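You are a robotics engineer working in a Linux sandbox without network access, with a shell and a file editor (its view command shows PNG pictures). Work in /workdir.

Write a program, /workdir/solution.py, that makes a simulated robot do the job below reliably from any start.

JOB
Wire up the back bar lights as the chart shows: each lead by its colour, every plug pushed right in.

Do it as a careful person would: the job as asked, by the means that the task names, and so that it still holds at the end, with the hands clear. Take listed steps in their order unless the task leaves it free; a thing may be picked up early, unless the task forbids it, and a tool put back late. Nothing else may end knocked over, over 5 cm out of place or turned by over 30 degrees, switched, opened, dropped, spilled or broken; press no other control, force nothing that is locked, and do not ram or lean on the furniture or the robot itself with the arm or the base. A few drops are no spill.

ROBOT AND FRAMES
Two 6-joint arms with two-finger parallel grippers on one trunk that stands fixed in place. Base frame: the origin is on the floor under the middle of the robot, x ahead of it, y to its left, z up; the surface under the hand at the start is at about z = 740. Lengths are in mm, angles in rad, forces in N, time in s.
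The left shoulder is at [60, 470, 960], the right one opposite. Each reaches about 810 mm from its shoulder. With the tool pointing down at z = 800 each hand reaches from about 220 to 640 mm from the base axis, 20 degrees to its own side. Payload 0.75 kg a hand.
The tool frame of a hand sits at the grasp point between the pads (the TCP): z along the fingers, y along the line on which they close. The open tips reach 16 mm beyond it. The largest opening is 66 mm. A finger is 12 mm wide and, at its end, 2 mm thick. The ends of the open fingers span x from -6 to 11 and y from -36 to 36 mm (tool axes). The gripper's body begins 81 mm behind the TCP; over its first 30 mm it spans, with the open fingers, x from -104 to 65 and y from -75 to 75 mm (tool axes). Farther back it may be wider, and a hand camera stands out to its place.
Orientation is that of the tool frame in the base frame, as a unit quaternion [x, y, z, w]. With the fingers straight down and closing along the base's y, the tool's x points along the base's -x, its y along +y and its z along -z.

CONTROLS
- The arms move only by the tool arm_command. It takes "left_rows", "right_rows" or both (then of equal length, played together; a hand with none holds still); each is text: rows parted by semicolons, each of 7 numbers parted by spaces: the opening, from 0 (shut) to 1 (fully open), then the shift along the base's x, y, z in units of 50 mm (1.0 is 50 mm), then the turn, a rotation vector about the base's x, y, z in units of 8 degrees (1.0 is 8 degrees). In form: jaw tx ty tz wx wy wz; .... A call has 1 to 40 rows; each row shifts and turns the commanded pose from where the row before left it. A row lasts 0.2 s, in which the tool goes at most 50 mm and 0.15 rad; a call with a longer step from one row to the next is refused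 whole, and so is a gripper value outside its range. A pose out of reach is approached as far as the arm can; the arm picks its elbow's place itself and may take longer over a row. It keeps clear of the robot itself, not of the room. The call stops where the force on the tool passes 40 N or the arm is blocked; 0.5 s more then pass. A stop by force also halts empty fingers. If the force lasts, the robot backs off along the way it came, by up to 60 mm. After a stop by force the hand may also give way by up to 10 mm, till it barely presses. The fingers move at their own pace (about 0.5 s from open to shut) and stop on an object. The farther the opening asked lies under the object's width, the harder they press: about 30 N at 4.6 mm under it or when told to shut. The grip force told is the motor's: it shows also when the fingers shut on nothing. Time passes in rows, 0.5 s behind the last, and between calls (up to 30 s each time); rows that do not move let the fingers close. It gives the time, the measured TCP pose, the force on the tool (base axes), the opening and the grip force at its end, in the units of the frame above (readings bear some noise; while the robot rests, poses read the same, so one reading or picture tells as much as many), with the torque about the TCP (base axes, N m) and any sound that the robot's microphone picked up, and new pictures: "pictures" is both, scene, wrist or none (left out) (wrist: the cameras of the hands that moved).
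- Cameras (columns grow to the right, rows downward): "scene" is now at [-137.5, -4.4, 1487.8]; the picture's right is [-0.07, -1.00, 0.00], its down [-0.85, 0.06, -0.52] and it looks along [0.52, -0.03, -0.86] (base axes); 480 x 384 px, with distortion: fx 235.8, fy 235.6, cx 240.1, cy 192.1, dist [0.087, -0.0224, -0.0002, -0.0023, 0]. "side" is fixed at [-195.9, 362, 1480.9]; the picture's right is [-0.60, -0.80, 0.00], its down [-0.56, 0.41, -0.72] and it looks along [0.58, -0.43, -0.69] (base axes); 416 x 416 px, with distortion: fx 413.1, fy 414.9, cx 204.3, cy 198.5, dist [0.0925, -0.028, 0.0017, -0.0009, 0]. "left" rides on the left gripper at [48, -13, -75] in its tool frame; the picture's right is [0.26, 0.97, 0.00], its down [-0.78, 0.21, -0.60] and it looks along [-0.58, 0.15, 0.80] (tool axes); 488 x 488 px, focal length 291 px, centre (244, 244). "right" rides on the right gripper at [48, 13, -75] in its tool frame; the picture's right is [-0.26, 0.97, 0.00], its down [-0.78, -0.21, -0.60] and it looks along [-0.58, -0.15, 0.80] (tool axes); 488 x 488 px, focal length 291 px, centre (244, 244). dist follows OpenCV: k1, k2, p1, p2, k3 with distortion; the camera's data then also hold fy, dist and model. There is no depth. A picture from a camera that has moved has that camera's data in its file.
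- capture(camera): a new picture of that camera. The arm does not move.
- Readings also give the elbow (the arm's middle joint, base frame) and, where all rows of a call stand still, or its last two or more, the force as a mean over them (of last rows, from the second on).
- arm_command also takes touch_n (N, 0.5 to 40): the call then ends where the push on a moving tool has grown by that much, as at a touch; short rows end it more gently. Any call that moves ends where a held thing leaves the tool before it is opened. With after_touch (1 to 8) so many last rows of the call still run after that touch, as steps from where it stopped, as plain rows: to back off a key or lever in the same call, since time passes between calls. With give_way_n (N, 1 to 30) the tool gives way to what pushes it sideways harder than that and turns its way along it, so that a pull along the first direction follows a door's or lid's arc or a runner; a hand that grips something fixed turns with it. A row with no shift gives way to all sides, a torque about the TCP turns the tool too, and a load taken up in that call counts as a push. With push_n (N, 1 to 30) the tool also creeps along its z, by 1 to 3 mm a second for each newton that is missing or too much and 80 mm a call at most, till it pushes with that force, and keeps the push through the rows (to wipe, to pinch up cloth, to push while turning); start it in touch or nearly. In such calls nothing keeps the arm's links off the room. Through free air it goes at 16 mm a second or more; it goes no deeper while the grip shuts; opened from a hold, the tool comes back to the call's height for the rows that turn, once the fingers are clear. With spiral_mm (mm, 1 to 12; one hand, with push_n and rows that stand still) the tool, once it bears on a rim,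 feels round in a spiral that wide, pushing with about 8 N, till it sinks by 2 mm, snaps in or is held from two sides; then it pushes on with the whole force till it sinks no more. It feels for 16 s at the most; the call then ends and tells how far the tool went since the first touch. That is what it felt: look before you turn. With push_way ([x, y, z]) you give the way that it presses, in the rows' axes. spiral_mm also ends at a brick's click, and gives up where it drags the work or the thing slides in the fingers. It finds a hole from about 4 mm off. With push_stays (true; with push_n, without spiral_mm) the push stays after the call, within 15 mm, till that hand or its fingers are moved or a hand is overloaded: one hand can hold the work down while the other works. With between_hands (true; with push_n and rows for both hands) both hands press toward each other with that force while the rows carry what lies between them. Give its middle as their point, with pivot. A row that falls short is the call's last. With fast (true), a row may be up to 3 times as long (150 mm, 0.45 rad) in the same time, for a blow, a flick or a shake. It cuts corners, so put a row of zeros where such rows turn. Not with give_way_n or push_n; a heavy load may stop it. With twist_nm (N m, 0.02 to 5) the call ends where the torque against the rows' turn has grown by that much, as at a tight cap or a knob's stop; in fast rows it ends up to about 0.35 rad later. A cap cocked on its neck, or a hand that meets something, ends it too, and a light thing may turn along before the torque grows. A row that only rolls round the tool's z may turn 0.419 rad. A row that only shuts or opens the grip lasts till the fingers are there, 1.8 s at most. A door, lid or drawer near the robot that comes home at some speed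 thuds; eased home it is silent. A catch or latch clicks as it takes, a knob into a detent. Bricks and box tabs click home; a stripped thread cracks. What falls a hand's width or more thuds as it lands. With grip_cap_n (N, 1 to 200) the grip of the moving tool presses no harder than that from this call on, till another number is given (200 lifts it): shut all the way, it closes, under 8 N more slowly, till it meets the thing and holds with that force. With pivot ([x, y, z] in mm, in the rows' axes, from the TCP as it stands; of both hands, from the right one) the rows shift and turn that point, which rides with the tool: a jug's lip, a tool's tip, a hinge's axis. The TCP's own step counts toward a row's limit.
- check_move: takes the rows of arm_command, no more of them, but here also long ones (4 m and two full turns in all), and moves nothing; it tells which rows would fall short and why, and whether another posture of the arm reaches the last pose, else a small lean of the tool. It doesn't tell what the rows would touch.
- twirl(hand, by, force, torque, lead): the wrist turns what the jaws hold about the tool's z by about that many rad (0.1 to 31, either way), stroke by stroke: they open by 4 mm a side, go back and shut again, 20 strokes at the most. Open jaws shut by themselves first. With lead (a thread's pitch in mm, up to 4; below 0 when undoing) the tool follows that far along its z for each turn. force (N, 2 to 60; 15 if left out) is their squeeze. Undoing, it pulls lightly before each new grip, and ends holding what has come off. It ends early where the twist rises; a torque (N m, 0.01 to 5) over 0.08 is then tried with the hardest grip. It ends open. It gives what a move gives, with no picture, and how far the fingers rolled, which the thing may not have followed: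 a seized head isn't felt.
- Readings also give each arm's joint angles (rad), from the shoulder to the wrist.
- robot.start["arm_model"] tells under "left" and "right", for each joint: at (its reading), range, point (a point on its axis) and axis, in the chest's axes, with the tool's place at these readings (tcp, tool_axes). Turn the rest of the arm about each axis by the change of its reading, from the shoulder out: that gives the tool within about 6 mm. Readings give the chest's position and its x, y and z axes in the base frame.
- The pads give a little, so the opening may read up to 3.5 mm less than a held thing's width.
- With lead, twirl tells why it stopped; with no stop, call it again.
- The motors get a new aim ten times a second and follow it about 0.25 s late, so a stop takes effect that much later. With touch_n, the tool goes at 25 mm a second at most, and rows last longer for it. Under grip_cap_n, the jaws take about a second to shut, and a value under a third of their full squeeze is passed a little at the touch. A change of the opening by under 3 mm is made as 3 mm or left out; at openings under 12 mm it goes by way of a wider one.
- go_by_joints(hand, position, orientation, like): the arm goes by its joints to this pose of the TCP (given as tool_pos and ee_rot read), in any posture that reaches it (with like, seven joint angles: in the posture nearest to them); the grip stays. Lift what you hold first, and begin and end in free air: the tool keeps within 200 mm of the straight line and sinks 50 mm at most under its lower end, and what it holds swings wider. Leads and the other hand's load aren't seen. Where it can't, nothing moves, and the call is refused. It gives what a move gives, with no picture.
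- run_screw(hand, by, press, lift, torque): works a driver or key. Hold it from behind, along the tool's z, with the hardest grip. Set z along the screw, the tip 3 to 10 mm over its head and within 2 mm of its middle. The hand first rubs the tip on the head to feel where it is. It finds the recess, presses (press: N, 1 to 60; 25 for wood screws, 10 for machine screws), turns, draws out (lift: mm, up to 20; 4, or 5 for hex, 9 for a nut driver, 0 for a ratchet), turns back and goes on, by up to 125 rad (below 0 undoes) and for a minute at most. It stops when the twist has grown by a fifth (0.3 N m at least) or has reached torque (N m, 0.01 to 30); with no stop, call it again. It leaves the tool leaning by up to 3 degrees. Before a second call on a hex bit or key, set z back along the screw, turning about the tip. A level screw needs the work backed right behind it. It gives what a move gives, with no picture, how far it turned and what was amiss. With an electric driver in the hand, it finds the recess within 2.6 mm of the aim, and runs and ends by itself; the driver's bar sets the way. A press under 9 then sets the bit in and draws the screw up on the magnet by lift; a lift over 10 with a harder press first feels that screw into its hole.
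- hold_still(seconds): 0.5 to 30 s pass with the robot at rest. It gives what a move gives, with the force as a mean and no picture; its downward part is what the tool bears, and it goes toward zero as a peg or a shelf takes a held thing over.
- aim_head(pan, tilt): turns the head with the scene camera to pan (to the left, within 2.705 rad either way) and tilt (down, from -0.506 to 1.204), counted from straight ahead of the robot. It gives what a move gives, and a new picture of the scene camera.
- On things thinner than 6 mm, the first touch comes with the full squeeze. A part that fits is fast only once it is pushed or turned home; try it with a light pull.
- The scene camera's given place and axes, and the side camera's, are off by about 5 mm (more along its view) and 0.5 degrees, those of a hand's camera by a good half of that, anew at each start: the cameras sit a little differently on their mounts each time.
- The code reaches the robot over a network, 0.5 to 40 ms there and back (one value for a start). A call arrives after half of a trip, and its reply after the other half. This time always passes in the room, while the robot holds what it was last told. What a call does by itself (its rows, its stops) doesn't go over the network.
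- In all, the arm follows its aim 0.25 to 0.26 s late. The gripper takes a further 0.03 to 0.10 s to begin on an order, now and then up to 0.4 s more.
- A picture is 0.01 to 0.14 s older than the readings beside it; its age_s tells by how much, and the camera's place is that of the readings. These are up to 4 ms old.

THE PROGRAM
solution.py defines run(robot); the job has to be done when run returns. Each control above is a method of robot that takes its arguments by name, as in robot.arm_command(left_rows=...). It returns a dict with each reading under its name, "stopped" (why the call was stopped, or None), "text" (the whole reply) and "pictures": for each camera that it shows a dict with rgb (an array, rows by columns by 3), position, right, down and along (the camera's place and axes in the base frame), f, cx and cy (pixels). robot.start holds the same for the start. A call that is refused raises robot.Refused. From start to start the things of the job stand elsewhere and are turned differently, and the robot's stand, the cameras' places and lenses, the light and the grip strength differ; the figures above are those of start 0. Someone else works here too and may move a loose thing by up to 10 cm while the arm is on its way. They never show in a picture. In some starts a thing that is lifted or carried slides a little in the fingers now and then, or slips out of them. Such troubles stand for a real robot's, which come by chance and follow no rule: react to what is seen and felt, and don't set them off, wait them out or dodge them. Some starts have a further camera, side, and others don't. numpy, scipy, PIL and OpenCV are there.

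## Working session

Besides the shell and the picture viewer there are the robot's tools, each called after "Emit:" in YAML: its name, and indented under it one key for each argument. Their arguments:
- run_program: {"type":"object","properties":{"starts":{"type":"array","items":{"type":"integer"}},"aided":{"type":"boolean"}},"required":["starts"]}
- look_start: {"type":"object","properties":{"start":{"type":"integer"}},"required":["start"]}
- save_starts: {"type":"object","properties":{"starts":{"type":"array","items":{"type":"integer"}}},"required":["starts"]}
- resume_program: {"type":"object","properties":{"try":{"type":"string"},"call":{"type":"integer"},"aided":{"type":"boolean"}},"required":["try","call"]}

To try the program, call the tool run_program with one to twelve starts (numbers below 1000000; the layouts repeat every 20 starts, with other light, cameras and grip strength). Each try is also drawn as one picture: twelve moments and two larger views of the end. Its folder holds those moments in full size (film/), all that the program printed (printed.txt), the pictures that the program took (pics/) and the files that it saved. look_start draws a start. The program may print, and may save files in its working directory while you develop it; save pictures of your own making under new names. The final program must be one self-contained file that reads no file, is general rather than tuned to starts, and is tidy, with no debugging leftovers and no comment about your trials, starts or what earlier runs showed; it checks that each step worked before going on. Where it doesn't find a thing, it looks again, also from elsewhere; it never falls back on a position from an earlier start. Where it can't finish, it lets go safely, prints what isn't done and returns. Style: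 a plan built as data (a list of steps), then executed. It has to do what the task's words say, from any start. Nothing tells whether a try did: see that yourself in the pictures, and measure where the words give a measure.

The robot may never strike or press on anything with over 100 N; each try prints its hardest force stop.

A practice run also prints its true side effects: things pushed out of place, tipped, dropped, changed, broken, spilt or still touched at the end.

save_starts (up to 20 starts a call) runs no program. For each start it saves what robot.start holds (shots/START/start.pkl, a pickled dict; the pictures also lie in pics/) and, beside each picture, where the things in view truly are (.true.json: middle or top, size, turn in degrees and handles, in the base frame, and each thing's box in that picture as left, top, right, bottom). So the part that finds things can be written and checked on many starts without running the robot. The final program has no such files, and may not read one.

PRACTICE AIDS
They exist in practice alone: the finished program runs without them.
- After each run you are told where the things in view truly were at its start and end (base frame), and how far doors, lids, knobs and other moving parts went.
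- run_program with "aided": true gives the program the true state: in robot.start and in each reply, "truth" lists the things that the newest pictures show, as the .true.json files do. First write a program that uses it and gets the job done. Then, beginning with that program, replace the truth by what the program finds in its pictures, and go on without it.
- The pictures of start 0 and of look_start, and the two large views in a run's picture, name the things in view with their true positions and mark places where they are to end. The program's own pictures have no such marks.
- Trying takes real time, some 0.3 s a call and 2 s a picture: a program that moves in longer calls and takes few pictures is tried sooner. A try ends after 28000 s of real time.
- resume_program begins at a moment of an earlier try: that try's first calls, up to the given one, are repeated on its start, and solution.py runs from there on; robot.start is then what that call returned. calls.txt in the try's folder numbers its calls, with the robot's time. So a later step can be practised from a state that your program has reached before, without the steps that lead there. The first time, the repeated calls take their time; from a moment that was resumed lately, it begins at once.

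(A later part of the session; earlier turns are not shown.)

```bash
cd /workdir && cat src/p8_*.py src/p9_*.py hooks.py devlog.py
```

```text
# ---------------------------------------------------------------- handling a lead

class Handling:
    """Finding, taking and laying down one end of a lead: the one toward side (1: the left).
    A step's own work is its attempt(), which tells whether the step is done."""

    ATTEMPTS = 10

    def __init__(self, rig, colour, side, near_y, ways):
        self.rig, self.colour, self.side, self.near_y, self.ways = rig, colour, side, near_y, ways
        self.plugged = rig.surroundings.plugged
        self.anchor = next((socket for socket, plug in self.plugged.items() if plug == colour), None)
        self.scene = self.start = None
        self.tried, self.missed, self.aslant = [], [], 0.0

    def carry_out(self):
        trouble = Trouble(f"the {self.colour} lead won't come to lie well")
        for _ in range(self.ATTEMPTS):
            try:
                if self.attempt():
                    return
            except Trouble as newest:
                trouble = newest
                self.let_go()
        raise trouble

    def candidates(self):
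        """The likeliest loose plugs as (rank, plug, score), best first. The other end of the
        lead ranks low, since wiring the ends crosswise would coil the cord."""
        ranked = []
        for plug, score in self.scene.plugs:
            if self.anchor:
                far = distance(plug.p, seat(self.rig.board, self.anchor).p) > CORDS[self.colour] + 45
                doubt = 1.0 if far else 0.0
            else:
                others = [other for other, match in self.scene.plugs if other is not plug and match > 0.7]
                outward = (plug.p - others[0].p if others else plug.R[:, 0])[1] * self.side
                doubt = 0.0 if outward > 0 else 0.45
            doubt += sum(0.2 for place in self.missed if distance(place, plug.p) < 15)
            ranked.append((score - doubt, plug, score))
        return sorted((entry for entry in ranked if entry[0] > 0), key=lambda entry: -entry[0])[:3]

    def find(self):
        """Looks over the table till the plug is plain to see, or all of it has been seen."""
        for self.scene in self.rig.survey(self.colour, self.near_y, self.aslant):
            ranked = self.candidates()
            if ranked and ranked[0][0] > (0.78 if len(self.scene.looks) < 4 else 0.62):
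                break
        else:
            self.aslant = 0.6 if self.aslant <= 0 else -0.6
        if not ranked:
            raise Trouble(f"no {self.colour} plug is in sight")
        self.near_y = self.rig.board.inner(ranked[0][1].p)[1]
        return ranked

    def bias(self, grip):
        return sum(1.5 for tool in self.tried if tool.is_near(grip.tool, 8, 0.25))

    def choose(self, ranked):
        for _, plug, score in ranked:
            grip = best_grip(self.rig.arms.values(), spots_of(self.scene, plug, score), self.ways, self.bias)
            if grip is not None:
                return grip
            self.missed.append(plug.p)
        raise Trouble(f"the {self.colour} lead can't be gripped")

    def close_in(self, grip):
        """Brings the hand over the grip, looking and choosing afresh until it is lined up."""
        rig, arm = self.rig, grip.arm
        rig.park(*rig.others(arm))
        for height in (55, 28, 28, 28, 28):
            arm.opening = grip.spot.opening
            hover = grip.tool.shifted(-grip.down * height)
            lined_up = arm.tool.is_near(hover, 45, 0.15)
            travel = [] if lined_up else arm.route(hover.shifted(-grip.down * 25), TRAVEL_Z)
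            rig.move({arm: travel + stroke(hover, grip.down, 25)}, look=True)
            last, plug = grip, grip.spot.plug
            found = [match for match in self.scene.add(*rig.table_view(arm), plug.p, (30, 30))
                     if match[1] > 0.5 and distance(match[0].p, plug.p) < 25][:1]
            if found:
                self.scene.forget(plug)
                self.scene.note(found)
            grip = best_grip([arm], spots_of(self.scene, *(found[0] if found else (plug, 0))), self.ways,
                             lambda new: self.bias(new) + 0.7 * (not new.tool.is_near(last.tool, 5, 0.12)))
            if grip is None or (last.spot.on_plug and not found):
                self.tried.append(last.tool)
                self.missed.append(plug.p)
                raise Trouble(f"the {self.colour} plug isn't to be had where it was seen")
            if height < 30 and arm.tool.is_near(grip.tool.shifted(-grip.down * height), 4, 0.07):
                break
        return grip

    def take(self, grip):
        """Shuts the fingers on the lead and lifts it."""
        rig, arm = self.rig, grip.arm
        self.tried.append(grip.tool)
        self.start, arm.opening = grip.spot.plug, grip.spot.opening
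        rig.move({arm: stroke(grip.tool.shifted(grip.down * 1.5), grip.down, 45)})
        arm.opening = 0
        rig.send({arm: arm.rest(4)})
        arm.held = grip.held(arm.tool)
        rig.move({arm: [arm.tool.shifted(-grip.down * height) for height in (4, 12, 25, 40)]})
        if not arm.holds_something:
            raise Trouble(f"the fingers missed the {self.colour} lead")

    def lay_down(self, arm, place):
        tool = place * arm.held.inverse()
        tool.p[2] += max(TABLE_Z + 1 - tool.outer(finger_skins(arm.width))[:, 2].min(), 0)
        self.rig.move({arm: arm.route(tool.shifted(EZ * 40), TRAVEL_Z) + stroke(tool.shifted(EZ * 14), -EZ, 26)})
        self.rig.move({arm: stroke(tool, -EZ, 30)})
        self.release(arm, EZ)
        self.near_y = self.rig.board.inner(place.p)[1]

    def release(self, arm, way, look=False):
        arm.opening, arm.held = min(arm.width + 12, FULL_WIDTH), None
        self.rig.send({arm: arm.rest(3)})
        self.rig.move({arm: [arm.tool.shifted(way * height) for height in (6, 18, 40, 65)]}, look)

    def let_go(self):
        """After something went wrong: puts back what is held, or else lets go of it where it is."""
        for arm in self.rig.arms.values():
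            if arm.held is not None and arm.holds_something:
                with suppress(Trouble):
                    self.lay_down(arm, self.start)
            if arm.held is not None:
                with suppress(Trouble):
                    self.release(arm, EZ)


class SetAside(Handling):
    """Draws a loose lead out to the far left, into a lane at this x of the board."""

    def __init__(self, rig, colour, lane):
        super().__init__(rig, colour, 1, ASIDE_Y if colour in rig.aside else 200, {})
        self.goal = rig.board.outer([lane, ASIDE_Y, PLUG_RADIUS])

    def bias(self, grip):
        return super().bias(grip) + 3 * (grip.arm.side < 0)

    def attempt(self):
        if self.anchor:
            return True
        ranked = self.find()
        if self.near_y > ASIDE_Y - 60:
            self.rig.aside.add(self.colour)
            return True
        grip = self.close_in(self.choose(ranked))
        self.take(grip)
        place = resting_place(grip.arm, self.scene, [(self.rig.arms["left"], 0)],
                              lambda places, yaw: distance(places, self.goal) / 15 + 3 * abs(wrap(yaw - np.pi / 2)))
        self.lay_down(grip.arm, place or self.start)
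        return False


class PlugIn(Handling):
    """Gets one plug of a lead right into a socket."""

    def __init__(self, rig, colour, socket):
        other, = set(CHART[colour]) - {socket}
        y, other_y = SOCKETS[socket][1], SOCKETS[other][1]
        side = np.sign(y - other_y)
        if other in rig.surroundings.plugged:
            y = other_y + side * (CORDS[colour] - 30)
        elif colour in rig.aside:
            y = ASIDE_Y - CORDS[colour]
        super().__init__(rig, colour, side, y, ways_in(rig, socket))
        self.socket, self.roll = socket, 0

    def attempt(self):
        rig = self.rig
        if self.socket in rig.doubtful:
            gap = rig.inspect(self.socket, self.colour)
            if gap is not None:
                return self.settle(gap if gap < SEATED else self.press_home(gap))
            rig.doubtful.remove(self.socket)
        if self.socket in self.plugged:
            return True
        if not self.ways:
            raise Trouble(f"the {self.socket} socket is out of reach")
        grip = self.close_in(self.choose(self.find()))
        arm = grip.arm
        self.take(grip)
        for _ in range(2):
            if not (grip.fit and self.line_up(arm)):
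                break
            rig.doubtful.add(self.socket)
            if self.push(arm):
                return self.settle(self.leave(arm))
            rig.move({arm: between(arm.tool, self.at(arm, 35), 6)})
            rig.doubtful.remove(self.socket)
            self.ways = {way: cost + 0.7 * (way[0] is arm) for way, cost in self.ways.items()}
        self.lay_down(arm, resting_place(arm, self.scene, self.ways, self.dislike) or self.start)
        return False

    def dislike(self, places, yaw):
        """What speaks against laying the plug at these places for a better grip. It should move
        a little way, with its cord drawn out behind it, and stay out of the loops of wired leads."""
        board, start = self.rig.board, self.start
        far_end = seat(board, self.anchor).outer([-80, 0, 0]) if self.anchor else start.outer([-250, 0, 0])
        moved, span = distance(places, start.p), distance(places, far_end)
        cost = (np.abs(wrap(yaw - np.arctan2(*(places - far_end).T[1::-1]))) + 0.5 * abs(wrap(yaw - yaw_of(start)))
                + moved / 150 + np.maximum(60 - moved, 0) / 10
                + np.maximum(distance(start.p, far_end) - span, 0) / 150)
        x, y, _ = board.inner(places).T
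        for colour, ends in CHART.items():
            if all(socket in self.plugged for socket in ends):
                low, high = sorted(SOCKETS[socket][1] for socket in ends)
                depth = 50 + np.sqrt(CORDS[colour] ** 2 - (high - low) ** 2) / 2
                cost += 8 * ((x > -depth) & (y > low - 30) & (y < high + 30))
        if self.anchor:
            cost[span > CORDS[self.colour] - 30] = np.inf
        return cost

    def at(self, arm, gap):
        """The tool's pose that puts the pin's tip gap mm before the socket."""
        return rolled(seat(self.rig.board, self.socket, gap + PLUG_TIP - PLUG_FRONT), self.roll) * arm.held.inverse()

    def has_way_in(self, arm):
        way = way_in(arm, self.rig.board, self.socket, arm.held) if 10.4 < arm.width < 13 else None
        if way:
            self.roll = way[1]
        return bool(way)

    def check_hold(self, arm):
        """Measures how the plug sits in the fingers. Tells whether it can be pushed in so."""
        view = self.rig.view(arm)
        guess = arm.tool * arm.held
        plug, score = Outline(view).in_hand(guess)
        _, tail, _ = Silhouette(view, self.rig.evidence(arm, view)[self.colour], plug, 4).shares(plug)
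        if score < 0.1 or tail < 0.15 or not guess.is_near(plug, 12, 0.55):
            return False
        arm.held = arm.tool.inverse() * plug
        along, _, under = arm.held.inner([PAD_X, 0, FINGER[0, 2]])
        return abs(along) < 11 and under < -1.0 and self.has_way_in(arm)

    def line_up(self, arm):
        """Carries the plug to just before its socket. Tells whether it is fit to go in."""
        rig, way = self.rig, self.rig.board.R[:, 0]
        if not self.has_way_in(arm):
            return False
        travel = [] if arm.tool.is_near(self.at(arm, 55), 40, 0.3) else arm.route(self.at(arm, 75), TRAVEL_Z - 10)
        rig.move({arm: travel + stroke(self.at(arm, 55), way, 20)}, look=True)
        if not self.check_hold(arm):
            return False
        rig.move({arm: stroke(self.at(arm, 14), way, 35)}, look=True)
        sightings = 0
        for _ in range(5):
            sightings += bool(rig.view(arm).marks)
            if sightings and arm.tool.is_near(self.at(arm, 4), 1.2, 0.015):
                break
            rig.move({arm: stroke(self.at(arm, 4), way, 22)}, look=True)
        if not sightings:
            raise Trouble(f"the {self.socket} socket isn't in sight")
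        return True

    def push(self, arm):
        """Pushes the plug straight in, harder step by step. Tells whether it snapped home."""
        rig, way = self.rig, self.rig.board.R[:, 0]
        first, idle, sent = arm.tool, arm.force, np.zeros(6)
        steps_left, snapped, depths = 30, False, []
        while steps_left > 0:
            tool, target, load = arm.tool, self.at(arm, 0), arm.force - idle
            miss = (target * arm.held).p - (tool * arm.held).p
            depth = -miss @ way
            depths.append(depth)
            at_rim = len(depths) > 3 and depth < min(5, depths[-4] + 0.6) and -load @ way > 10
            if at_rim or -load @ way > 32 or depth > 15:
                break
            aside, press = miss + depth * way, 2.0 * way * (depth > 0)
            if depth > 3:  # the socket guides the pin now, so the hand yields to it
                aside *= max(1 - 1 / np.linalg.norm(aside), 0)
                press += 0.35 * (load - load @ way * way)
            step = np.r_[1.2 * way + np.clip(0.7 * aside, -1.5, 1.5), 0.6 * tool.twist_to(target)]
            step += arm.chain.give(arm.q, press)
            sent += step
            steps_left -= 1
            stopped = rig.send({arm: [arm.row(step[:3], step[3:])]})
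            if not snapped and "snap" in str(rig.reply.get("heard")):
                snapped, steps_left = True, 1
            if stopped:
                return snapped
        lead = sent - np.r_[arm.tool.p - first.p - 3 * way, first.twist_to(arm.tool)]
        rig.send({arm: [arm.row(-lead[:3] / 3, -lead[3:] / 3)] * 3})
        return snapped

    def leave(self, arm):
        """Lets go of the plug in the socket and measures what it lacks of being right in."""
        self.release(arm, -arm.tool.R[:, 2], look=True)
        return self.rig.gap_in(arm, self.rig.view(arm), self.socket, self.colour)

    def settle(self, gap):
        if gap is None or gap >= SEATED:
            raise Trouble(f"the {self.colour} plug isn't right in")
        self.rig.doubtful.discard(self.socket)
        self.plugged[self.socket] = self.colour
        return True

    def press_home(self, gap):
        """Takes hold of a plug that hangs in the socket and pushes it right in."""
        rig = self.rig
        arm, pitch = min(self.ways, key=self.ways.get)
        held = plain_hold(pitch)
        self.roll = way_in(arm, rig.board, self.socket, held)[1]
        rig.park(*rig.others(arm))
        arm.opening = 2 * PLUG_RADIUS + 11
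        for height in (30, 18, 0):
            tool = rolled(seat(rig.board, self.socket, gap), self.roll) * held.inverse()
            down = tool.R[:, 2]
            travel = arm.route(tool.shifted(-down * 55), TRAVEL_Z) if height == 30 else []
            rig.move({arm: travel + stroke(tool.shifted(-down * height), down, 25)}, look=True)
            rig.view(arm)
        arm.opening = 0
        rig.send({arm: arm.rest(4)})
        arm.held = arm.tool.inverse() * rolled(seat(rig.board, self.socket, gap), self.roll)
        self.push(arm)
        return self.leave(arm)


# ---------------------------------------------------------------- the job

# What the wiring chart shows: each lead's colour and the sockets that it joins, left one first.
CHART = {
    "black": ("power pack OUT", "dimmer IN"),
    "white": ("dimmer OUT", "splitter IN"),
    "red": ("splitter A", "menu light"),
    "blue": ("splitter B", "till light"),
    "yellow": ("splitter C", "shelf light"),
}
ASIDE_Y = 590.0
LANES = {"black": -75.0, "white": -170.0}


def make_plan():
    """The steps as (action, colour, place). A wired lead forms a loop that would trap any plug
    lying in it. So the short leads wait at the far left while the long ones are drawn over to
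    the lights, and then each plug goes in on the free side of those before it."""
    plan = [(SetAside, colour, lane) for colour, lane in LANES.items()]
    plan += [(PlugIn, colour, CHART[colour][1]) for colour in ("yellow", "red", "blue")]
    plan += [(PlugIn, colour, CHART[colour][0]) for colour in ("yellow", "blue", "red")]
    plan += [(SetAside, "black", LANES["black"])]
    plan += [(PlugIn, colour, socket) for colour in ("white", "black") for socket in CHART[colour][::-1]]
    return plan


def check_all(rig):
    """Looks at every plug once more, and takes those that have worked loose off the list."""
    for socket, colour in sorted(rig.surroundings.plugged.items(), key=lambda item: SOCKETS[item[0]][1]):
        gap = rig.inspect(socket, colour)
        if gap is None or gap >= SEATED:
            del rig.surroundings.plugged[socket]
            rig.doubtful.add(socket)


def wire_up(rig):
    rig.calibrate()
    for _ in range(3):
        for action, colour, place in make_plan():
            try:
                action(rig, colour, place).carry_out()
            except Trouble as trouble:
                print(f"Left for later: {trouble}.")
        with suppress(Trouble):
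            check_all(rig)
        if len(rig.surroundings.plugged) == len(SOCKETS):
            return


def run(robot):
    rig = None
    try:
        rig = Rig(robot)
        wire_up(rig)
    except Trouble as trouble:
        print(f"Stopped: {trouble}.")
    plugged = rig.surroundings.plugged if rig else {}
    if rig:
        with suppress(Trouble):
            rig.park(*rig.arms.values())
    undone = [f"{colour} lead into {socket}" for colour, ends in CHART.items() for socket in ends
              if socket not in plugged]
    print("Not done: " + "; ".join(undone) if undone else "Every plug is right in.")


# ================= development hooks
import sys, time, traceback
sys.path.insert(0,'/workdir')
from devlog import Proxy, extra
np.set_printoptions(precision=1,suppress=True,linewidth=190)
_R=[None];SAVE=[True]
def say(*a): print('%3d'%len(_R[0].log),*a)
def P(p): return '(%.0f,%.0f,%.0f°)'%(p.p[0],p.p[1],np.degrees(yaw_of(p)))
def G(g): return '%s behind %d pitch %d roll %d%s %s clutter %.2f cost %.1f plug %s'%(g.arm.hand,g.spot.behind,g.pitch,g.roll,' rev' if g.axes_in_hand[1,1]<0 else '','FIT' if g.fit else 'relay',g.spot.clutter,g.cost,P(g.spot.plug))
def draw(view,poses,name,crop=None):
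    if not SAVE[0]: return
    im=cv2.resize(np.uint8(np.clip(255*(view.rgb[:,:,::-1]/255)**.75,0,255)),None,fx=2,fy=2,interpolation=cv2.INTER_CUBIC)
    for pose,c in zip(poses,((0,255,0),(255,0,255),(255,255,0))*9):
        for part in (BODY,TAIL): cv2.polylines(im,[cv2.convexHull(np.int32(np.clip((view.project(pose.outer(part))*2+.5),-999,2000)*16))],True,c,1,cv2.LINE_AA,4)
    im=im[::-1,::-1]
    cv2.imwrite('%03d_%s.jpg'%(len(_R[0].log),name),im if crop is None else im[crop])
def mosaic(scene,name,marks=()):
    if not SAVE[0]: return
    x0,y0=scene.board.p[:2]+[60,660]
    pts=grid([x0,y0,TABLE_Z+2.5],-EY,-EX,1240,345);tot=0;W=1e-6
    for v,_,_ in scene.looks:
        im,seen=v.sample(pts);w=(seen+1e-5*(np.abs(v.project(pts)-244).max(-1)<243))*(300/distance(pts,v.pose.p))**10;tot=tot+im*w[...,None];W=W+w
    im=np.uint8(np.clip(255*((tot/W[...,None])[...,::-1]/255)**.8,0,255)).copy();px=lambda p:(int(y0-p[1]),int(x0-p[0]))
    for p,s in scene.plugs:
        cv2.circle(im,px(p.outer([30,0,0])),3,(0,255,0),1);cv2.putText(im,'%.2f'%s,px(p.p+[14,0,0]),0,.4,(0,255,0))
    for p in marks: cv2.arrowedLine(im,px(p.outer([-10,0,0])),px(p.outer([10,0,0])),(255,0,255),1,tipLength=.3)
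    cv2.imwrite('%03d_%s.jpg'%(len(_R[0].log),name),im)
def wrapm(cls,name,after=None,before=None):
    f=getattr(cls,name)
    def g(self,*a,**k):
        if before: before(self,*a,**k)
        t=time.process_time()
        try: r=f(self,*a,**k)
        except Trouble as e:
            if not getattr(e,'said',0): say('TROUBLE in',name,':',str(e)[:110]);e.said=1
            raise
        if after: after(self,r,time.process_time()-t,*a,**k)
        return r
    setattr(cls,name,g)
wrapm(Rig,'calibrate',lambda s,r,t:say('board',s.board.p,s.calibration.sightings))
wrapm(Handling,'find',lambda s,r,t:(say('find %d'%len(s.scene.looks),[P(p)+'%.2f/%.2f'%(k,c) for k,p,c in r]),mosaic(s.scene,'survey')))
wrapm(Rig,'send',lambda s,r,t,*a,**k:r and say('STOP',r[:110]))
wrapm(Handling,'carry_out',None,lambda s:say('=====',s.colour,getattr(s,'socket','aside'),{(a.hand[0],p):round(float(c),1) for (a,p),c in sorted(s.ways.items(),key=lambda x:x[1])[:3]}) if getattr(s,'socket',0) not in s.plugged else 0)
wrapm(PlugIn,'attempt');wrapm(SetAside,'attempt');wrapm(Handling,'lay_down');wrapm(Handling,'release');wrapm(Rig,'inspect')
wrapm(Handling,'choose',lambda s,r,t,*a:say('choose %.0fs'%t,G(r)))
def _ci(s,r,t,*a):
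    say('close_in %.0fs'%t,G(r),[round(c,2) for p,c in s.scene.plugs if distance(p.p,r.spot.plug.p)<1]);draw(s.scene.looks[-1][0],[r.spot.plug],'hover')
wrapm(Handling,'close_in',_ci)
wrapm(Handling,'take',lambda s,r,t,g:say('take w',g.arm.width,'N',_R[0].last[g.arm.hand+'_finger_force'],'miss',_miss[0]))
_held=Grip.held;_miss=[0]
def held(s,tool):
    _miss[0]=(tool.p-s.tool.p)@s.spot.pose.R;return _held(s,tool)
Grip.held=held
_rp=resting_place
def resting_place(arm,scene,*a):
    t=time.process_time();r=_rp(arm,scene,*a);say('rest at %.0fs'%(time.process_time()-t),r and P(r));mosaic(scene,'rest',[r] if r else []);return r
_fit=[None];_sh=[None]
wrapm(Outline,'fit',lambda s,r,t,g,*a:_fit.__setitem__(0,(s.view,g,*r)))
wrapm(Silhouette,'shares',lambda s,r,t,p:_sh.__setitem__(0,np.round(np.array(r)*100).astype(int)))
def _ch(s,r,t,arm):
    v,g,p,sc=_fit[0];say('hold',r,g.inner(p.p),'pitch %.1f'%np.degrees(turn_vector(g.R.T@p.R))[1],'%.2f'%sc,_sh[0],'w',arm.width,'tip',arm.held.inner([PAD_X,0,16.1])[::2],'roll',s.roll);draw(v,[g,p],'hold',np.s_[300:740,280:700])
wrapm(PlugIn,'check_hold',_ch)
def _gi(s,r,t,arm,view,socket,colour):
    v,g,p,sc=_fit[0];say('gap',socket,r if r is None else round(r,1),g.inner(p.p),'%.2f'%sc,_sh[0],view.marks);draw(v,[p],'gap')
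wrapm(Rig,'gap_in',_gi)
wrapm(PlugIn,'line_up');wrapm(PlugIn,'press_home',None,lambda s,g:say('PRESS HOME',g))
_cur=[None]
def _tr(s,r,t,*a,**k):
    if _cur[0]:
        c,arm,tr=_cur[0];tr.append('%.1f/%.0f,%.0f%s'%((arm.tool.p-c.at(arm,0).p)[0],-arm.force[0],arm.force[1],'*' if s.reply.get('heard') else ''))
wrapm(Rig,'send',_tr)
_push=PlugIn.push
def push(s,arm):
    _cur[0]=(s,arm,[]);say('push from',arm.tool.p-s.at(arm,0).p,arm.force)
    try: r=_push(s,arm)
    finally: tr=_cur[0][2];_cur[0]=None
    say('   ','SNAP' if r else 'NOSNAP',' '.join(tr));return r
PlugIn.push=push
_run=run
def run(robot):
    sys.stdout=open('out.txt','w',buffering=1);_R[0]=Proxy(robot);t=time.time()
    try: _run(_R[0])
    except Exception: traceback.print_exc(file=sys.stdout)
    say('END real %.0f cpu %.0f'%(time.time()-t,time.process_time()))
import pickle,sys,os,glob,json,cv2,numpy as np
class Proxy:
    def __init__(s,robot):
        s._r=robot;s.start=robot.start;s.Refused=robot.Refused;s.log=[];s.f=open('log.pkl','wb');pickle.dump(robot.start,s.f)
    def __getattr__(s,name):
        fn=getattr(s._r,name)
        def call(**kw):
            try: r=fn(**kw)
            except s.Refused as e:
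                pickle.dump(('call',name,kw,str(e)),s.f);print('REFUSED',e);raise
            light=dict(r)
            if r.get('pictures'): light['pictures']={c:dict(p,rgb=cv2.imencode('.png',p['rgb'])[1]) for c,p in r['pictures'].items()}
            pickle.dump(('call',name,kw,light),s.f);s.f.flush();s.log.append(name);s.last=r
            return r
        return call
    def note(s,tag,**kw): pickle.dump(('note',tag,kw,len(s.log)),s.f);s.f.flush()
def load(d):
    f=open(d+'/log.pkl','rb');st=pickle.load(f);L=[]
    while True:
        try: L.append(pickle.load(f))
        except Exception: break
    return st,L
def unpack(r):
    if isinstance(r,dict) and r.get('pictures'): r=dict(r,pictures={c:dict(p,rgb=cv2.imdecode(p['rgb'],1)) for c,p in r['pictures'].items()})
    return r
class End(BaseException): pass
class Replay:
    class Refused(Exception): pass
    def __init__(s,d):
        s.start,L=load(d);s.calls=[l for l in L if l[0]=='call'];s.log=[]
    def __getattr__(s,name):
        def call(**kw):
            if len(s.log)>=len(s.calls): raise End()
            _,n,k,r=s.calls[len(s.log)];s.log.append(n)
            if n!=name or k.get('pictures')!=kw.get('pictures') or set(k)!=set(kw): print('DIVERGED at',len(s.log),n,name);raise End()
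            if isinstance(r,str): raise s.Refused(r)
            s.last=unpack(r);return s.last
        return call
    def note(s,*a,**k): pass
def extra(r): return [l for l in r['text'].split('\n') if not l.startswith(('left_','right_','time','chest','head','truth')) and 'joints allow' not in l]
```

Emit:
run_program:
  starts: [3,19]

```text
start 3: the program ran to its end; ended at 773 s after 371 calls; force stops 1, the hardest at 40 N; side effects: none; picture: runs/011_start3/film.png
truly, at the start (base frame, mm): black lead middle [448.0, 214.0, 743.0]; black plug middle [446.0, 351.0, 747.0], turned -1.0 degrees; black plug middle [450.0, 77.0, 747.0], turned 1.0 degrees; white lead middle [462.0, -274.0, 743.0]; white plug middle [476.0, -138.0, 746.0], turned 169.0 degrees; white plug middle [464.0, -410.0, 746.0], turned -175.0 degrees; red lead middle [411.0, 11.0, 747.0]; red plug middle [439.0, 232.0, 747.0], turned -163.0 degrees; red plug middle [364.0, -213.0, 747.0], turned -178.0 degrees; blue lead middle [414.0, 55.0, 743.0]; blue plug middle [383.0, 309.0, 746.0], turned -173.0 degrees; blue plug middle [403.0, -198.0, 746.0], turned 163.0 degrees; yellow lead middle [360.0, 87.0, 744.0]; yellow plug middle [348.0, 282.0, 746.0], turned -175.0 degrees; yellow plug middle [408.0, -99.0, 747.0], turned -136.0 degrees; wiring chart middle [734.0, 124.0, 873.0], turned -85.0 degrees
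truly, at the end (base frame, mm): black lead middle [408.0, 263.0, 762.0]; black plug middle [482.0, 310.0, 770.0], turned 91.0 degrees; black plug middle [482.0, 221.0, 770.0], turned -93.0 degrees; white lead middle [408.0, 125.0, 762.0]; white plug middle [482.0, 169.0, 770.0], turned 91.0 degrees; white plug middle [482.0, 84.0, 770.0], turned 99.0 degrees; red lead middle [380.0, -113.0, 756.0]; red plug middle [482.0, 38.0, 770.0], turned 122.0 degrees; red plug middle [481.0, -250.0, 770.0], turned 94.0 degrees; blue lead middle [378.0, -178.0, 753.0]; blue plug middle [482.0, -8.0, 770.0], turned 89.0 degrees; blue plug middle [482.0, -350.0, 770.0], turned 90.0 degrees; yellow lead middle [379.0, -109.0, 753.0]; yellow plug middle [481.0, -54.0, 770.0], turned 89.0 degrees; yellow plug middle [481.0, -150.0, 770.0], turned -98.0 degrees

start 19: the program ran to its end; ended at 1786 s after 735 calls; force stops 5, the hardest at 48 N; side effects: none; picture: runs/011_start19/film.png
truly, at the start (base frame, mm): black lead middle [379.0, 233.0, 743.0]; black plug middle [409.0, 367.0, 746.0], turned -13.0 degrees; black plug middle [345.0, 101.0, 746.0], turned -17.0 degrees; white lead middle [365.0, -116.0, 745.0]; white plug middle [346.0, 20.0, 746.0], turned -171.0 degrees; white plug middle [372.0, -252.0, 746.0], turned -178.0 degrees; red lead middle [371.0, 94.0, 744.0]; red plug middle [315.0, 324.0, 746.0], turned 11.0 degrees; red plug middle [427.0, -136.0, 746.0], turned 5.0 degrees; blue lead middle [375.0, -63.0, 743.0]; blue plug middle [390.0, 190.0, 746.0], turned 7.0 degrees; blue plug middle [341.0, -316.0, 746.0], turned -5.0 degrees; yellow lead middle [236.0, 67.0, 743.0]; yellow plug middle [264.0, 262.0, 746.0],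 turned 177.0 degrees; yellow plug middle [208.0, -127.0, 746.0], turned 23.0 degrees
truly, at the end (base frame, mm): black lead middle [358.0, 263.0, 765.0]; black plug middle [431.0, 310.0, 771.0], turned -59.0 degrees; black plug middle [431.0, 221.0, 770.0], turned -67.0 degrees; white lead middle [358.0, 128.0, 766.0]; white plug middle [432.0, 169.0, 770.0], turned -90.0 degrees; white plug middle [432.0, 84.0, 770.0], turned 90.0 degrees; red lead middle [338.0, -92.0, 756.0]; red plug middle [432.0, 38.0, 770.0], turned -89.0 degrees; red plug middle [432.0, -250.0, 770.0], turned -86.0 degrees; blue lead middle [326.0, -189.0, 749.0]; blue plug middle [431.0, -7.0, 770.0], turned 86.0 degrees; blue plug middle [258.0, -427.0, 746.0], turned 152.0 degrees; yellow lead middle [362.0, -73.0, 757.0]; yellow plug middle [431.0, -54.0, 769.0], turned 92.0 degrees; yellow plug middle [432.0, -150.0, 770.0], turned -97.0 degrees
```

```bash
cd /workdir && cut -c1-230 runs/011_start3/out.txt
```

```text
  9 board [493.3   4.5 740. ] {'left': 8, 'right': 8}
  9 ===== black aside {}
 13 find 3 ['(443,352,91°)0.83/0.83']
 13 choose 0s left behind 3 pitch 0 roll 0 relay clutter 0.00 cost 6.0 plug (443,352,91°)
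 15 close_in 0s left behind 3 pitch 0 roll 0 relay clutter 0.00 cost 6.0 plug (444,351,92°) [0.79]
 18 take w 11.8 N 28.9 miss [-0.1  0.3  0.8]
 18 rest at 0s (397,558,90°)
 24 find 2 ['(395,558,90°)0.82/0.82']
 24 ===== white aside {}
 30 find 5 ['(477,-136,79°)0.84/0.84']
 30 choose 0s right behind 38 pitch 0 roll -20 relay clutter 0.00 cost 14.1 plug (477,-136,79°)
 32 close_in 1s right behind 38 pitch 0 roll -20 relay clutter 0.00 cost 14.1 plug (477,-136,78°) [0.97]
 35 take w 2.2 N 28.8 miss [ 0.1 -0.9 -0. ]
 35 rest at 0s (277,91,90°)
 41 find 1 ['(274,93,91°)0.90/0.90']
 41 choose 0s left behind 3 pitch 0 roll 0 relay clutter 0.00 cost 6.0 plug (274,93,91°)
 43 close_in 1s left behind 3 pitch 0 roll 0 relay clutter 0.00 cost 6.0 plug (274,92,90°) [0.93]
 46 take w 11.8 N 29.1 miss [-0.  -1.6 -0.3]
 46 rest at 0s (326,594,90°)
 52 find 2 ['(326,595,89°)0.85/0.85', '(314,320,-94°)0.30/0.75']
 52 ===== yellow shelf light {('r', 20): 0.0, ('r', 15): 0.2, ('r', 25): 0.2}
 54 find 1 ['(408,-97,-64°)0.90/0.90']
 54 choose 0s right behind 30 pitch 0 roll 0 relay clutter 0.00 cost 10.8 plug (408,-97,-64°)
 56 close_in 1s right behind 30 pitch 0 roll 0 relay clutter 0.00 cost 10.8 plug (408,-97,-62°) [0.86]
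 59 take w 1.7 N 28.8 miss [-0.7 -1.4  1. ]
 59 rest at 0s (314,-114,-70°)
 64 find 1 ['(311,-114,-69°)0.97/0.97']
 64 choose 0s right behind 3 pitch 20 roll 0 FIT clutter 0.00 cost 0.0 plug (311,-114,-69°)
 66 close_in 0s right behind 3 pitch 20 roll 0 FIT clutter 0.00 cost 0.0 plug (311,-112,-69°) [0.99]
 69 take w 11.5 N 28.6 miss [-0.7 -0.9  1.4]
 70 hold True [ 2.  -0.2 -0.6] pitch -0.9 0.27 [ 78  84 -42] w 11.5 tip [-4.  -2.8] roll 0
 72 push from [-5.1 -0.1 -0.1] [-6.3 -6.6  2.2]
 87     SNAP -4.2/8,-6 -2.6/7,-6 -2.2/8,-7 0.1/8,-8 2.6/9,-5 4.0/12,-9 5.4/15,-9 6.1/17,-8 6.9/14,-2 7.3/17,-5 8.0/24,-10 10.2/25,-10 12.1/32,-12* 13.0/32,-10 12.8/2,0
 89 gap shelf light -0.6 [ 0.6  0.2 -0.1] 0.26 [ 47  89 -37] 5
 89 ===== red menu light {('r', 10): 0.5, ('r', 20): 0.5, ('r', 15): 0.8}
 91 find 2 ['(357,-211,-93°)0.90/0.90']
 91 choose 0s right behind 46 pitch 0 roll 0 rev relay clutter 0.00 cost 11.2 plug (357,-211,-93°)
 93 close_in 0s right behind 46 pitch 0 roll 0 rev relay clutter 0.00 cost 11.2 plug (356,-211,-93°) [0.87]
 96 take w 2.2 N 29.2 miss [-0.5 -1.2  0.6]
 96 rest at 0s (398,-330,-90°)
101 find 1 ['(400,-331,-90°)0.85/0.85']
101 choose 0s right behind 3 pitch 20 roll 0 FIT clutter 0.00 cost 0.5 plug (400,-331,-90°)
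103 close_in 0s right behind 3 pitch 20 roll 0 FIT clutter 0.00 cost 0.5 plug (400,-330,-90°) [0.95]
106 take w 11.8 N 29.4 miss [ 0.  -2.4  0.1]
107 hold True [ 1.1 -0.  -0.9] pitch -0.0 0.32 [ 79  81 -46] w 11.8 tip [-2.3 -3.6] roll -8
109 push from [-4.   0.5 -0.5] [-7.7 -5.3  1.3]
123     SNAP -3.0/7,-5 -2.2/7,-5 -1.1/5,-3 0.6/7,-5 2.5/8,-5 3.8/10,-4 4.5/14,-6 5.5/14,-4 6.1/20,-8 8.1/23,-8 9.1/24,-7 10.8/23,-4* 11.2/31,-10 11.0/-0,0
125 gap menu light -1.0 [ 1.   0.2 -0.3] 0.32 [ 44  89 -38] 6
125 ===== blue till light {('r', 10): 1.0, ('r', 20): 1.0, ('r', 15): 1.2}
129 find 4 ['(384,-188,-120°)0.73/0.73']
129 choose 0s right behind 30 pitch 0 roll 0 rev relay clutter 0.00 cost 10.8 plug (384,-188,-120°)
131 close_in 1s right behind 30 pitch 0 roll 0 rev relay clutter 0.00 cost 10.8 plug (384,-188,-120°) [0.92]
134 take w 2.0 N 28.6 miss [ 0.6 -3.3  0.3]
134 rest at 0s (350,-282,-110°)
142 find 4 ['(352,-283,-108°)0.74/0.74']
142 choose 0s right behind 3 pitch 0 roll 0 relay clutter 0.07 cost 9.1 plug (352,-283,-108°)
144 close_in 1s right behind 3 pitch 20 roll 0 FIT clutter 0.01 cost 2.3 plug (352,-283,-108°) [0.75]
147 take w 11.5 N 28.7 miss [-2.6 -1.7  0.3]
148 hold True [ 0.3  0.  -0.3] pitch -0.0 0.30 [ 67  69 -40] w 11.8 tip [-4.2 -4. ] roll -16
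150 push from [-3.9  0.  -0. ] [-7.2 -4.2  2.4]
163     SNAP -3.5/7,-4 -1.2/6,-3 -0.4/8,-4 0.6/6,-4 2.5/6,-2 4.2/6,-1 5.2/9,-1 5.4/15,-6 6.4/18,-6 8.6/18,-4 10.8/21,-6* 10.9/27,-5 10.6/1,1
165 gap till light -0.0 [0.  0.  0.2] 0.28 [ 40  73 -41] 2
165 ===== yellow splitter C {('r', 25): 0.2, ('r', 20): 0.3, ('r', 30): 0.5}
167 find 1 ['(318,153,93°)0.95/0.95']
167 choose 0s right behind 3 pitch 30 roll -10 FIT clutter 0.00 cost 0.9 plug (318,153,93°)
170 close_in 1s right behind 3 pitch 30 roll -10 FIT clutter 0.00 cost 0.9 plug (320,156,93°) [0.95]
173 take w 11.5 N 29.1 miss [ 2.1 -1.3  1.5]
174 hold True [ 1.9 -0.2  0.8] pitch -2.3 0.27 [ 76  73 -36] w 11.5 tip [-2.  -1.2] roll 0
176 push from [-4.2 -0.2 -1. ] [ -8.  -11.3   3.3]
190     SNAP -2.4/7,-10 -1.6/8,-11 -0.8/7,-10 0.7/7,-9 3.5/3,-2 3.7/12,-12 5.1/15,-16 6.1/16,-13 7.7/19,-13 9.1/24,-14 10.1/20,-9 12.9/25,-16 15.6/28,-12* 15.4/2,-3
192 gap splitter C -0.5 [ 0.5 -0.2  0.3] 0.25 [ 34  90 -35] 6
192 ===== blue splitter B {('r', 20): 1.2, ('r', 25): 1.4, ('r', 30): 1.4}
194 find 1 ['(389,102,84°)0.86/0.86']
194 choose 0s left behind 30 pitch 0 roll 0 relay clutter 0.00 cost 10.8 plug (389,102,84°)
196 close_in 0s left behind 3 pitch 0 roll 0 relay clutter 0.07 cost 9.1 plug (390,101,84°) [0.91]
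199 take w 11.5 N 29.2 miss [-0.1  1.7 -0.3]
199 rest at 0s (362,6,90°)
208 find 3 ['(358,9,89°)0.85/0.85']
208 choose 0s left behind 3 pitch 0 roll 0 relay clutter 0.02 cost 7.8 plug (358,9,89°)
211 close_in 1s left behind 3 pitch 10 roll -10 FIT clutter 0.01 cost 4.4 plug (359,8,89°) [0.9]
214 take w 11.8 N 28.9 miss [ 1.3  1.5 -1.1]
215 hold True [1.  0.  0.2] pitch -0.0 0.37 [ 73  77 -45] w 11.8 tip [-2.  -3.6] roll -24
218 push from [-4.1  0.3  0.2] [-9.  10.3  2.9]
230     SNAP -1.9/10,9 -0.2/10,10 0.3/3,3 1.4/7,6 1.9/12,9 3.9/10,4 4.6/16,12 5.4/15,8 6.1/22,14 10.3/22,12* 11.2/28,16 11.2/3,4
232 gap splitter B -0.1 [ 0.1  0.5 -0.3] 0.33 [ 55  80 -48] 2
232 ===== red splitter A {('l', 20): 0.5, ('l', 30): 0.7, ('l', 25): 0.7}
233 find 1 ['(446,49,47°)0.89/0.89']
233 choose 0s left behind 3 pitch 20 roll -10 FIT clutter 0.00 cost 0.9 plug (446,49,47°)
235 close_in 1s left behind 3 pitch 20 roll -10 FIT clutter 0.00 cost 0.9 plug (446,48,48°) [0.92]
238 take w 11.8 N 28.6 miss [ 0.4 -2.2 -0.5]
239 hold True [ 1.2  0.  -0.7] pitch -0.0 0.35 [ 79  78 -46] w 11.8 tip [-2.9 -2.4] roll -8
241 push from [-3.7 -0.1 -0.8] [-7.5 10.   2.4]
252     SNAP -1.8/8,10 0.2/6,6 2.2/8,6 3.8/12,10 4.3/11,10 5.3/16,12 6.6/20,13 8.1/21,11 10.6/26,15* 11.8/26,10 11.6/-2,-2
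254 gap splitter A -0.4 [ 0.4 -0.2  0. ] 0.36 [ 45  85 -36] 4
254 ===== black aside {}
256 find 2 ['(396,558,90°)0.82/0.82']
256 ===== white splitter IN {('l', 20): 0.0, ('l', 15): 0.2, ('l', 25): 0.2}
260 find 4 ['(312,321,-94°)0.75/0.75', '(326,595,89°)0.27/0.72']
260 choose 0s left behind 3 pitch 20 roll 0 FIT clutter 0.00 cost 0.0 plug (312,321,-94°)
262 close_in 1s left behind 3 pitch 20 roll 0 FIT clutter 0.00 cost 0.0 plug (313,323,-94°) [0.92]
265 take w 11.8 N 28.8 miss [-1.1  0.6  0.5]
266 hold True [-0.3  0.2  0.6] pitch -0.0 0.38 [ -2  82 -37] w 11.8 tip [-2.  -4.7] roll 0
268 push from [-3.9 -0.4 -0.7] [-7.7  8.7  2.6]
280     SNAP -3.1/7,9 -1.2/8,9 -0.7/8,8 0.2/8,8 2.2/11,9 3.7/13,11 5.0/15,8 5.8/14,6 8.1/17,11 9.9/18,9* 10.1/23,12 9.9/-1,-1
282 gap splitter IN 0.3 [-0.3 -0.   0.1] 0.56 [ 47  86 -43] 4
282 ===== white dimmer OUT {('l', 20): 0.0, ('l', 15): 0.2, ('l', 25): 0.4}
283 find 1 ['(282,244,121°)0.82/0.82']
283 choose 0s left behind 3 pitch 20 roll 10 FIT clutter 0.00 cost 0.4 plug (282,244,121°)
285 close_in 0s left behind 3 pitch 20 roll 10 FIT clutter 0.00 cost 0.4 plug (283,245,122°) [0.85]
288 take w 11.5 N 28.9 miss [ 0.1 -0.7 -0.4]
289 hold True [-0.5  0.   0.5] pitch -0.0 0.35 [  7  83 -44] w 11.5 tip [-1.7 -3.1] roll 0
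293 push from [-3.8  0.4  0.4] [-7.4  5.5  1.8]
306     SNAP -3.1/6,7 -1.2/7,6 -0.8/6,6 1.1/8,6 2.2/10,7 3.4/11,6 4.4/12,5 4.9/18,6 5.7/22,10 6.2/28,12 10.5/27,9* 10.9/30,11 10.8/3,1
308 gap dimmer OUT 0.1 [-0.1 -0.2  0.5] 0.53 [ 47  87 -42] 7
308 ===== black dimmer IN {('l', 15): 0.4, ('l', 10): 0.5, ('l', 20): 0.5}
311 find 3 ['(439,291,-73°)0.83/0.83', '(396,559,90°)0.41/0.86']
311 choose 0s left behind 3 pitch 15 roll 0 FIT clutter 0.00 cost 0.4 plug (439,291,-73°)
313 close_in 1s left behind 3 pitch 15 roll 0 FIT clutter 0.00 cost 0.4 plug (439,291,-73°) [0.84]
315 STOP stopped in row 1 (left hand): the force on the tool passed its limit at 40 N (the readings are from after the 
316 take w 11.5 N 28.8 miss [ 0.4 -1.5  0.7]
317 hold True [ 1.6  0.2 -0.1] pitch -0.9 0.40 [ 75  80 -43] w 11.5 tip [-2.9 -4.2] roll 0
320 push from [-4.8  0.3 -0.5] [-8.4  4.5  2.6]
333     SNAP -3.7/7,6 -2.3/6,4 -0.2/7,6 0.6/7,6 1.9/2,1 2.7/10,5 3.4/11,4 4.0/14,3 6.1/19,7 6.8/22,6 9.7/18,5* 10.8/25,7 10.8/-0,0
335 gap dimmer IN -0.7 [ 0.7  0.  -0.5] 0.44 [ 44  72 -50] 4
335 ===== black power pack OUT {('l', 15): 0.8, ('l', 10): 1.0, ('l', 20): 1.0}
336 find 1 ['(337,414,97°)0.79/0.79']
336 choose 0s left behind 3 pitch 15 roll 0 FIT clutter 0.00 cost 0.8 plug (337,414,97°)
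338 close_in 0s left behind 3 pitch 15 roll 0 FIT clutter 0.00 cost 0.8 plug (339,414,99°) [0.79]
341 take w 11.8 N 29.3 miss [ 1.2 -0.1  0.5]
342 hold True [1.3 0.  0.2] pitch -0.0 0.46 [ 72  73 -42] w 11.8 tip [-1.8 -4.7] roll 8
344 push from [-4.3 -0.1  0.3] [-6.3  3.2  2.8]
356     SNAP -2.8/7,5 -1.7/8,5 -1.3/7,3 1.2/6,1 1.7/7,2 3.6/10,2 4.8/15,6 5.7/17,4 8.1/20,5 9.5/21,5* 10.3/23,4 10.2/-2,-2
358 gap power pack OUT -0.2 [ 0.2  0.  -0.2] 0.40 [ 43  70 -50] 2
360 gap till light -0.3 [0.3 0.2 0. ] 0.28 [ 41  74 -41] 2
361 gap menu light 0.0 [-0.  -0.2 -0.2] 0.32 [ 48  91 -43] 3
362 gap shelf light 0.0 [-0.  -0.2 -0.2] 0.26 [ 48  89 -40] 2
363 gap splitter C -0.2 [0.2 0.3 0. ] 0.24 [ 47  94 -38] 3
364 gap splitter B 0.2 [-0.2  0.7  0.2] 0.25 [ 46  84 -40] 5
366 gap splitter A -0.2 [ 0.2 -0.2  0. ] 0.33 [ 46  87 -39] 5
367 gap splitter IN 0.7 [-0.7 -0.   0.5] 0.54 [ 46  88 -45] 3
368 gap dimmer OUT -0.0 [0. 0. 0.] 0.52 [ 50  85 -43] 4
369 gap dimmer IN -0.4 [ 0.4 -0.3 -0.4] 0.42 [ 39  73 -47] 3
370 gap power pack OUT -0.2 [ 0.2  0.  -0.2] 0.42 [ 41  72 -48] 2
Every plug is right in.
371 END real 1082 cpu 51
```

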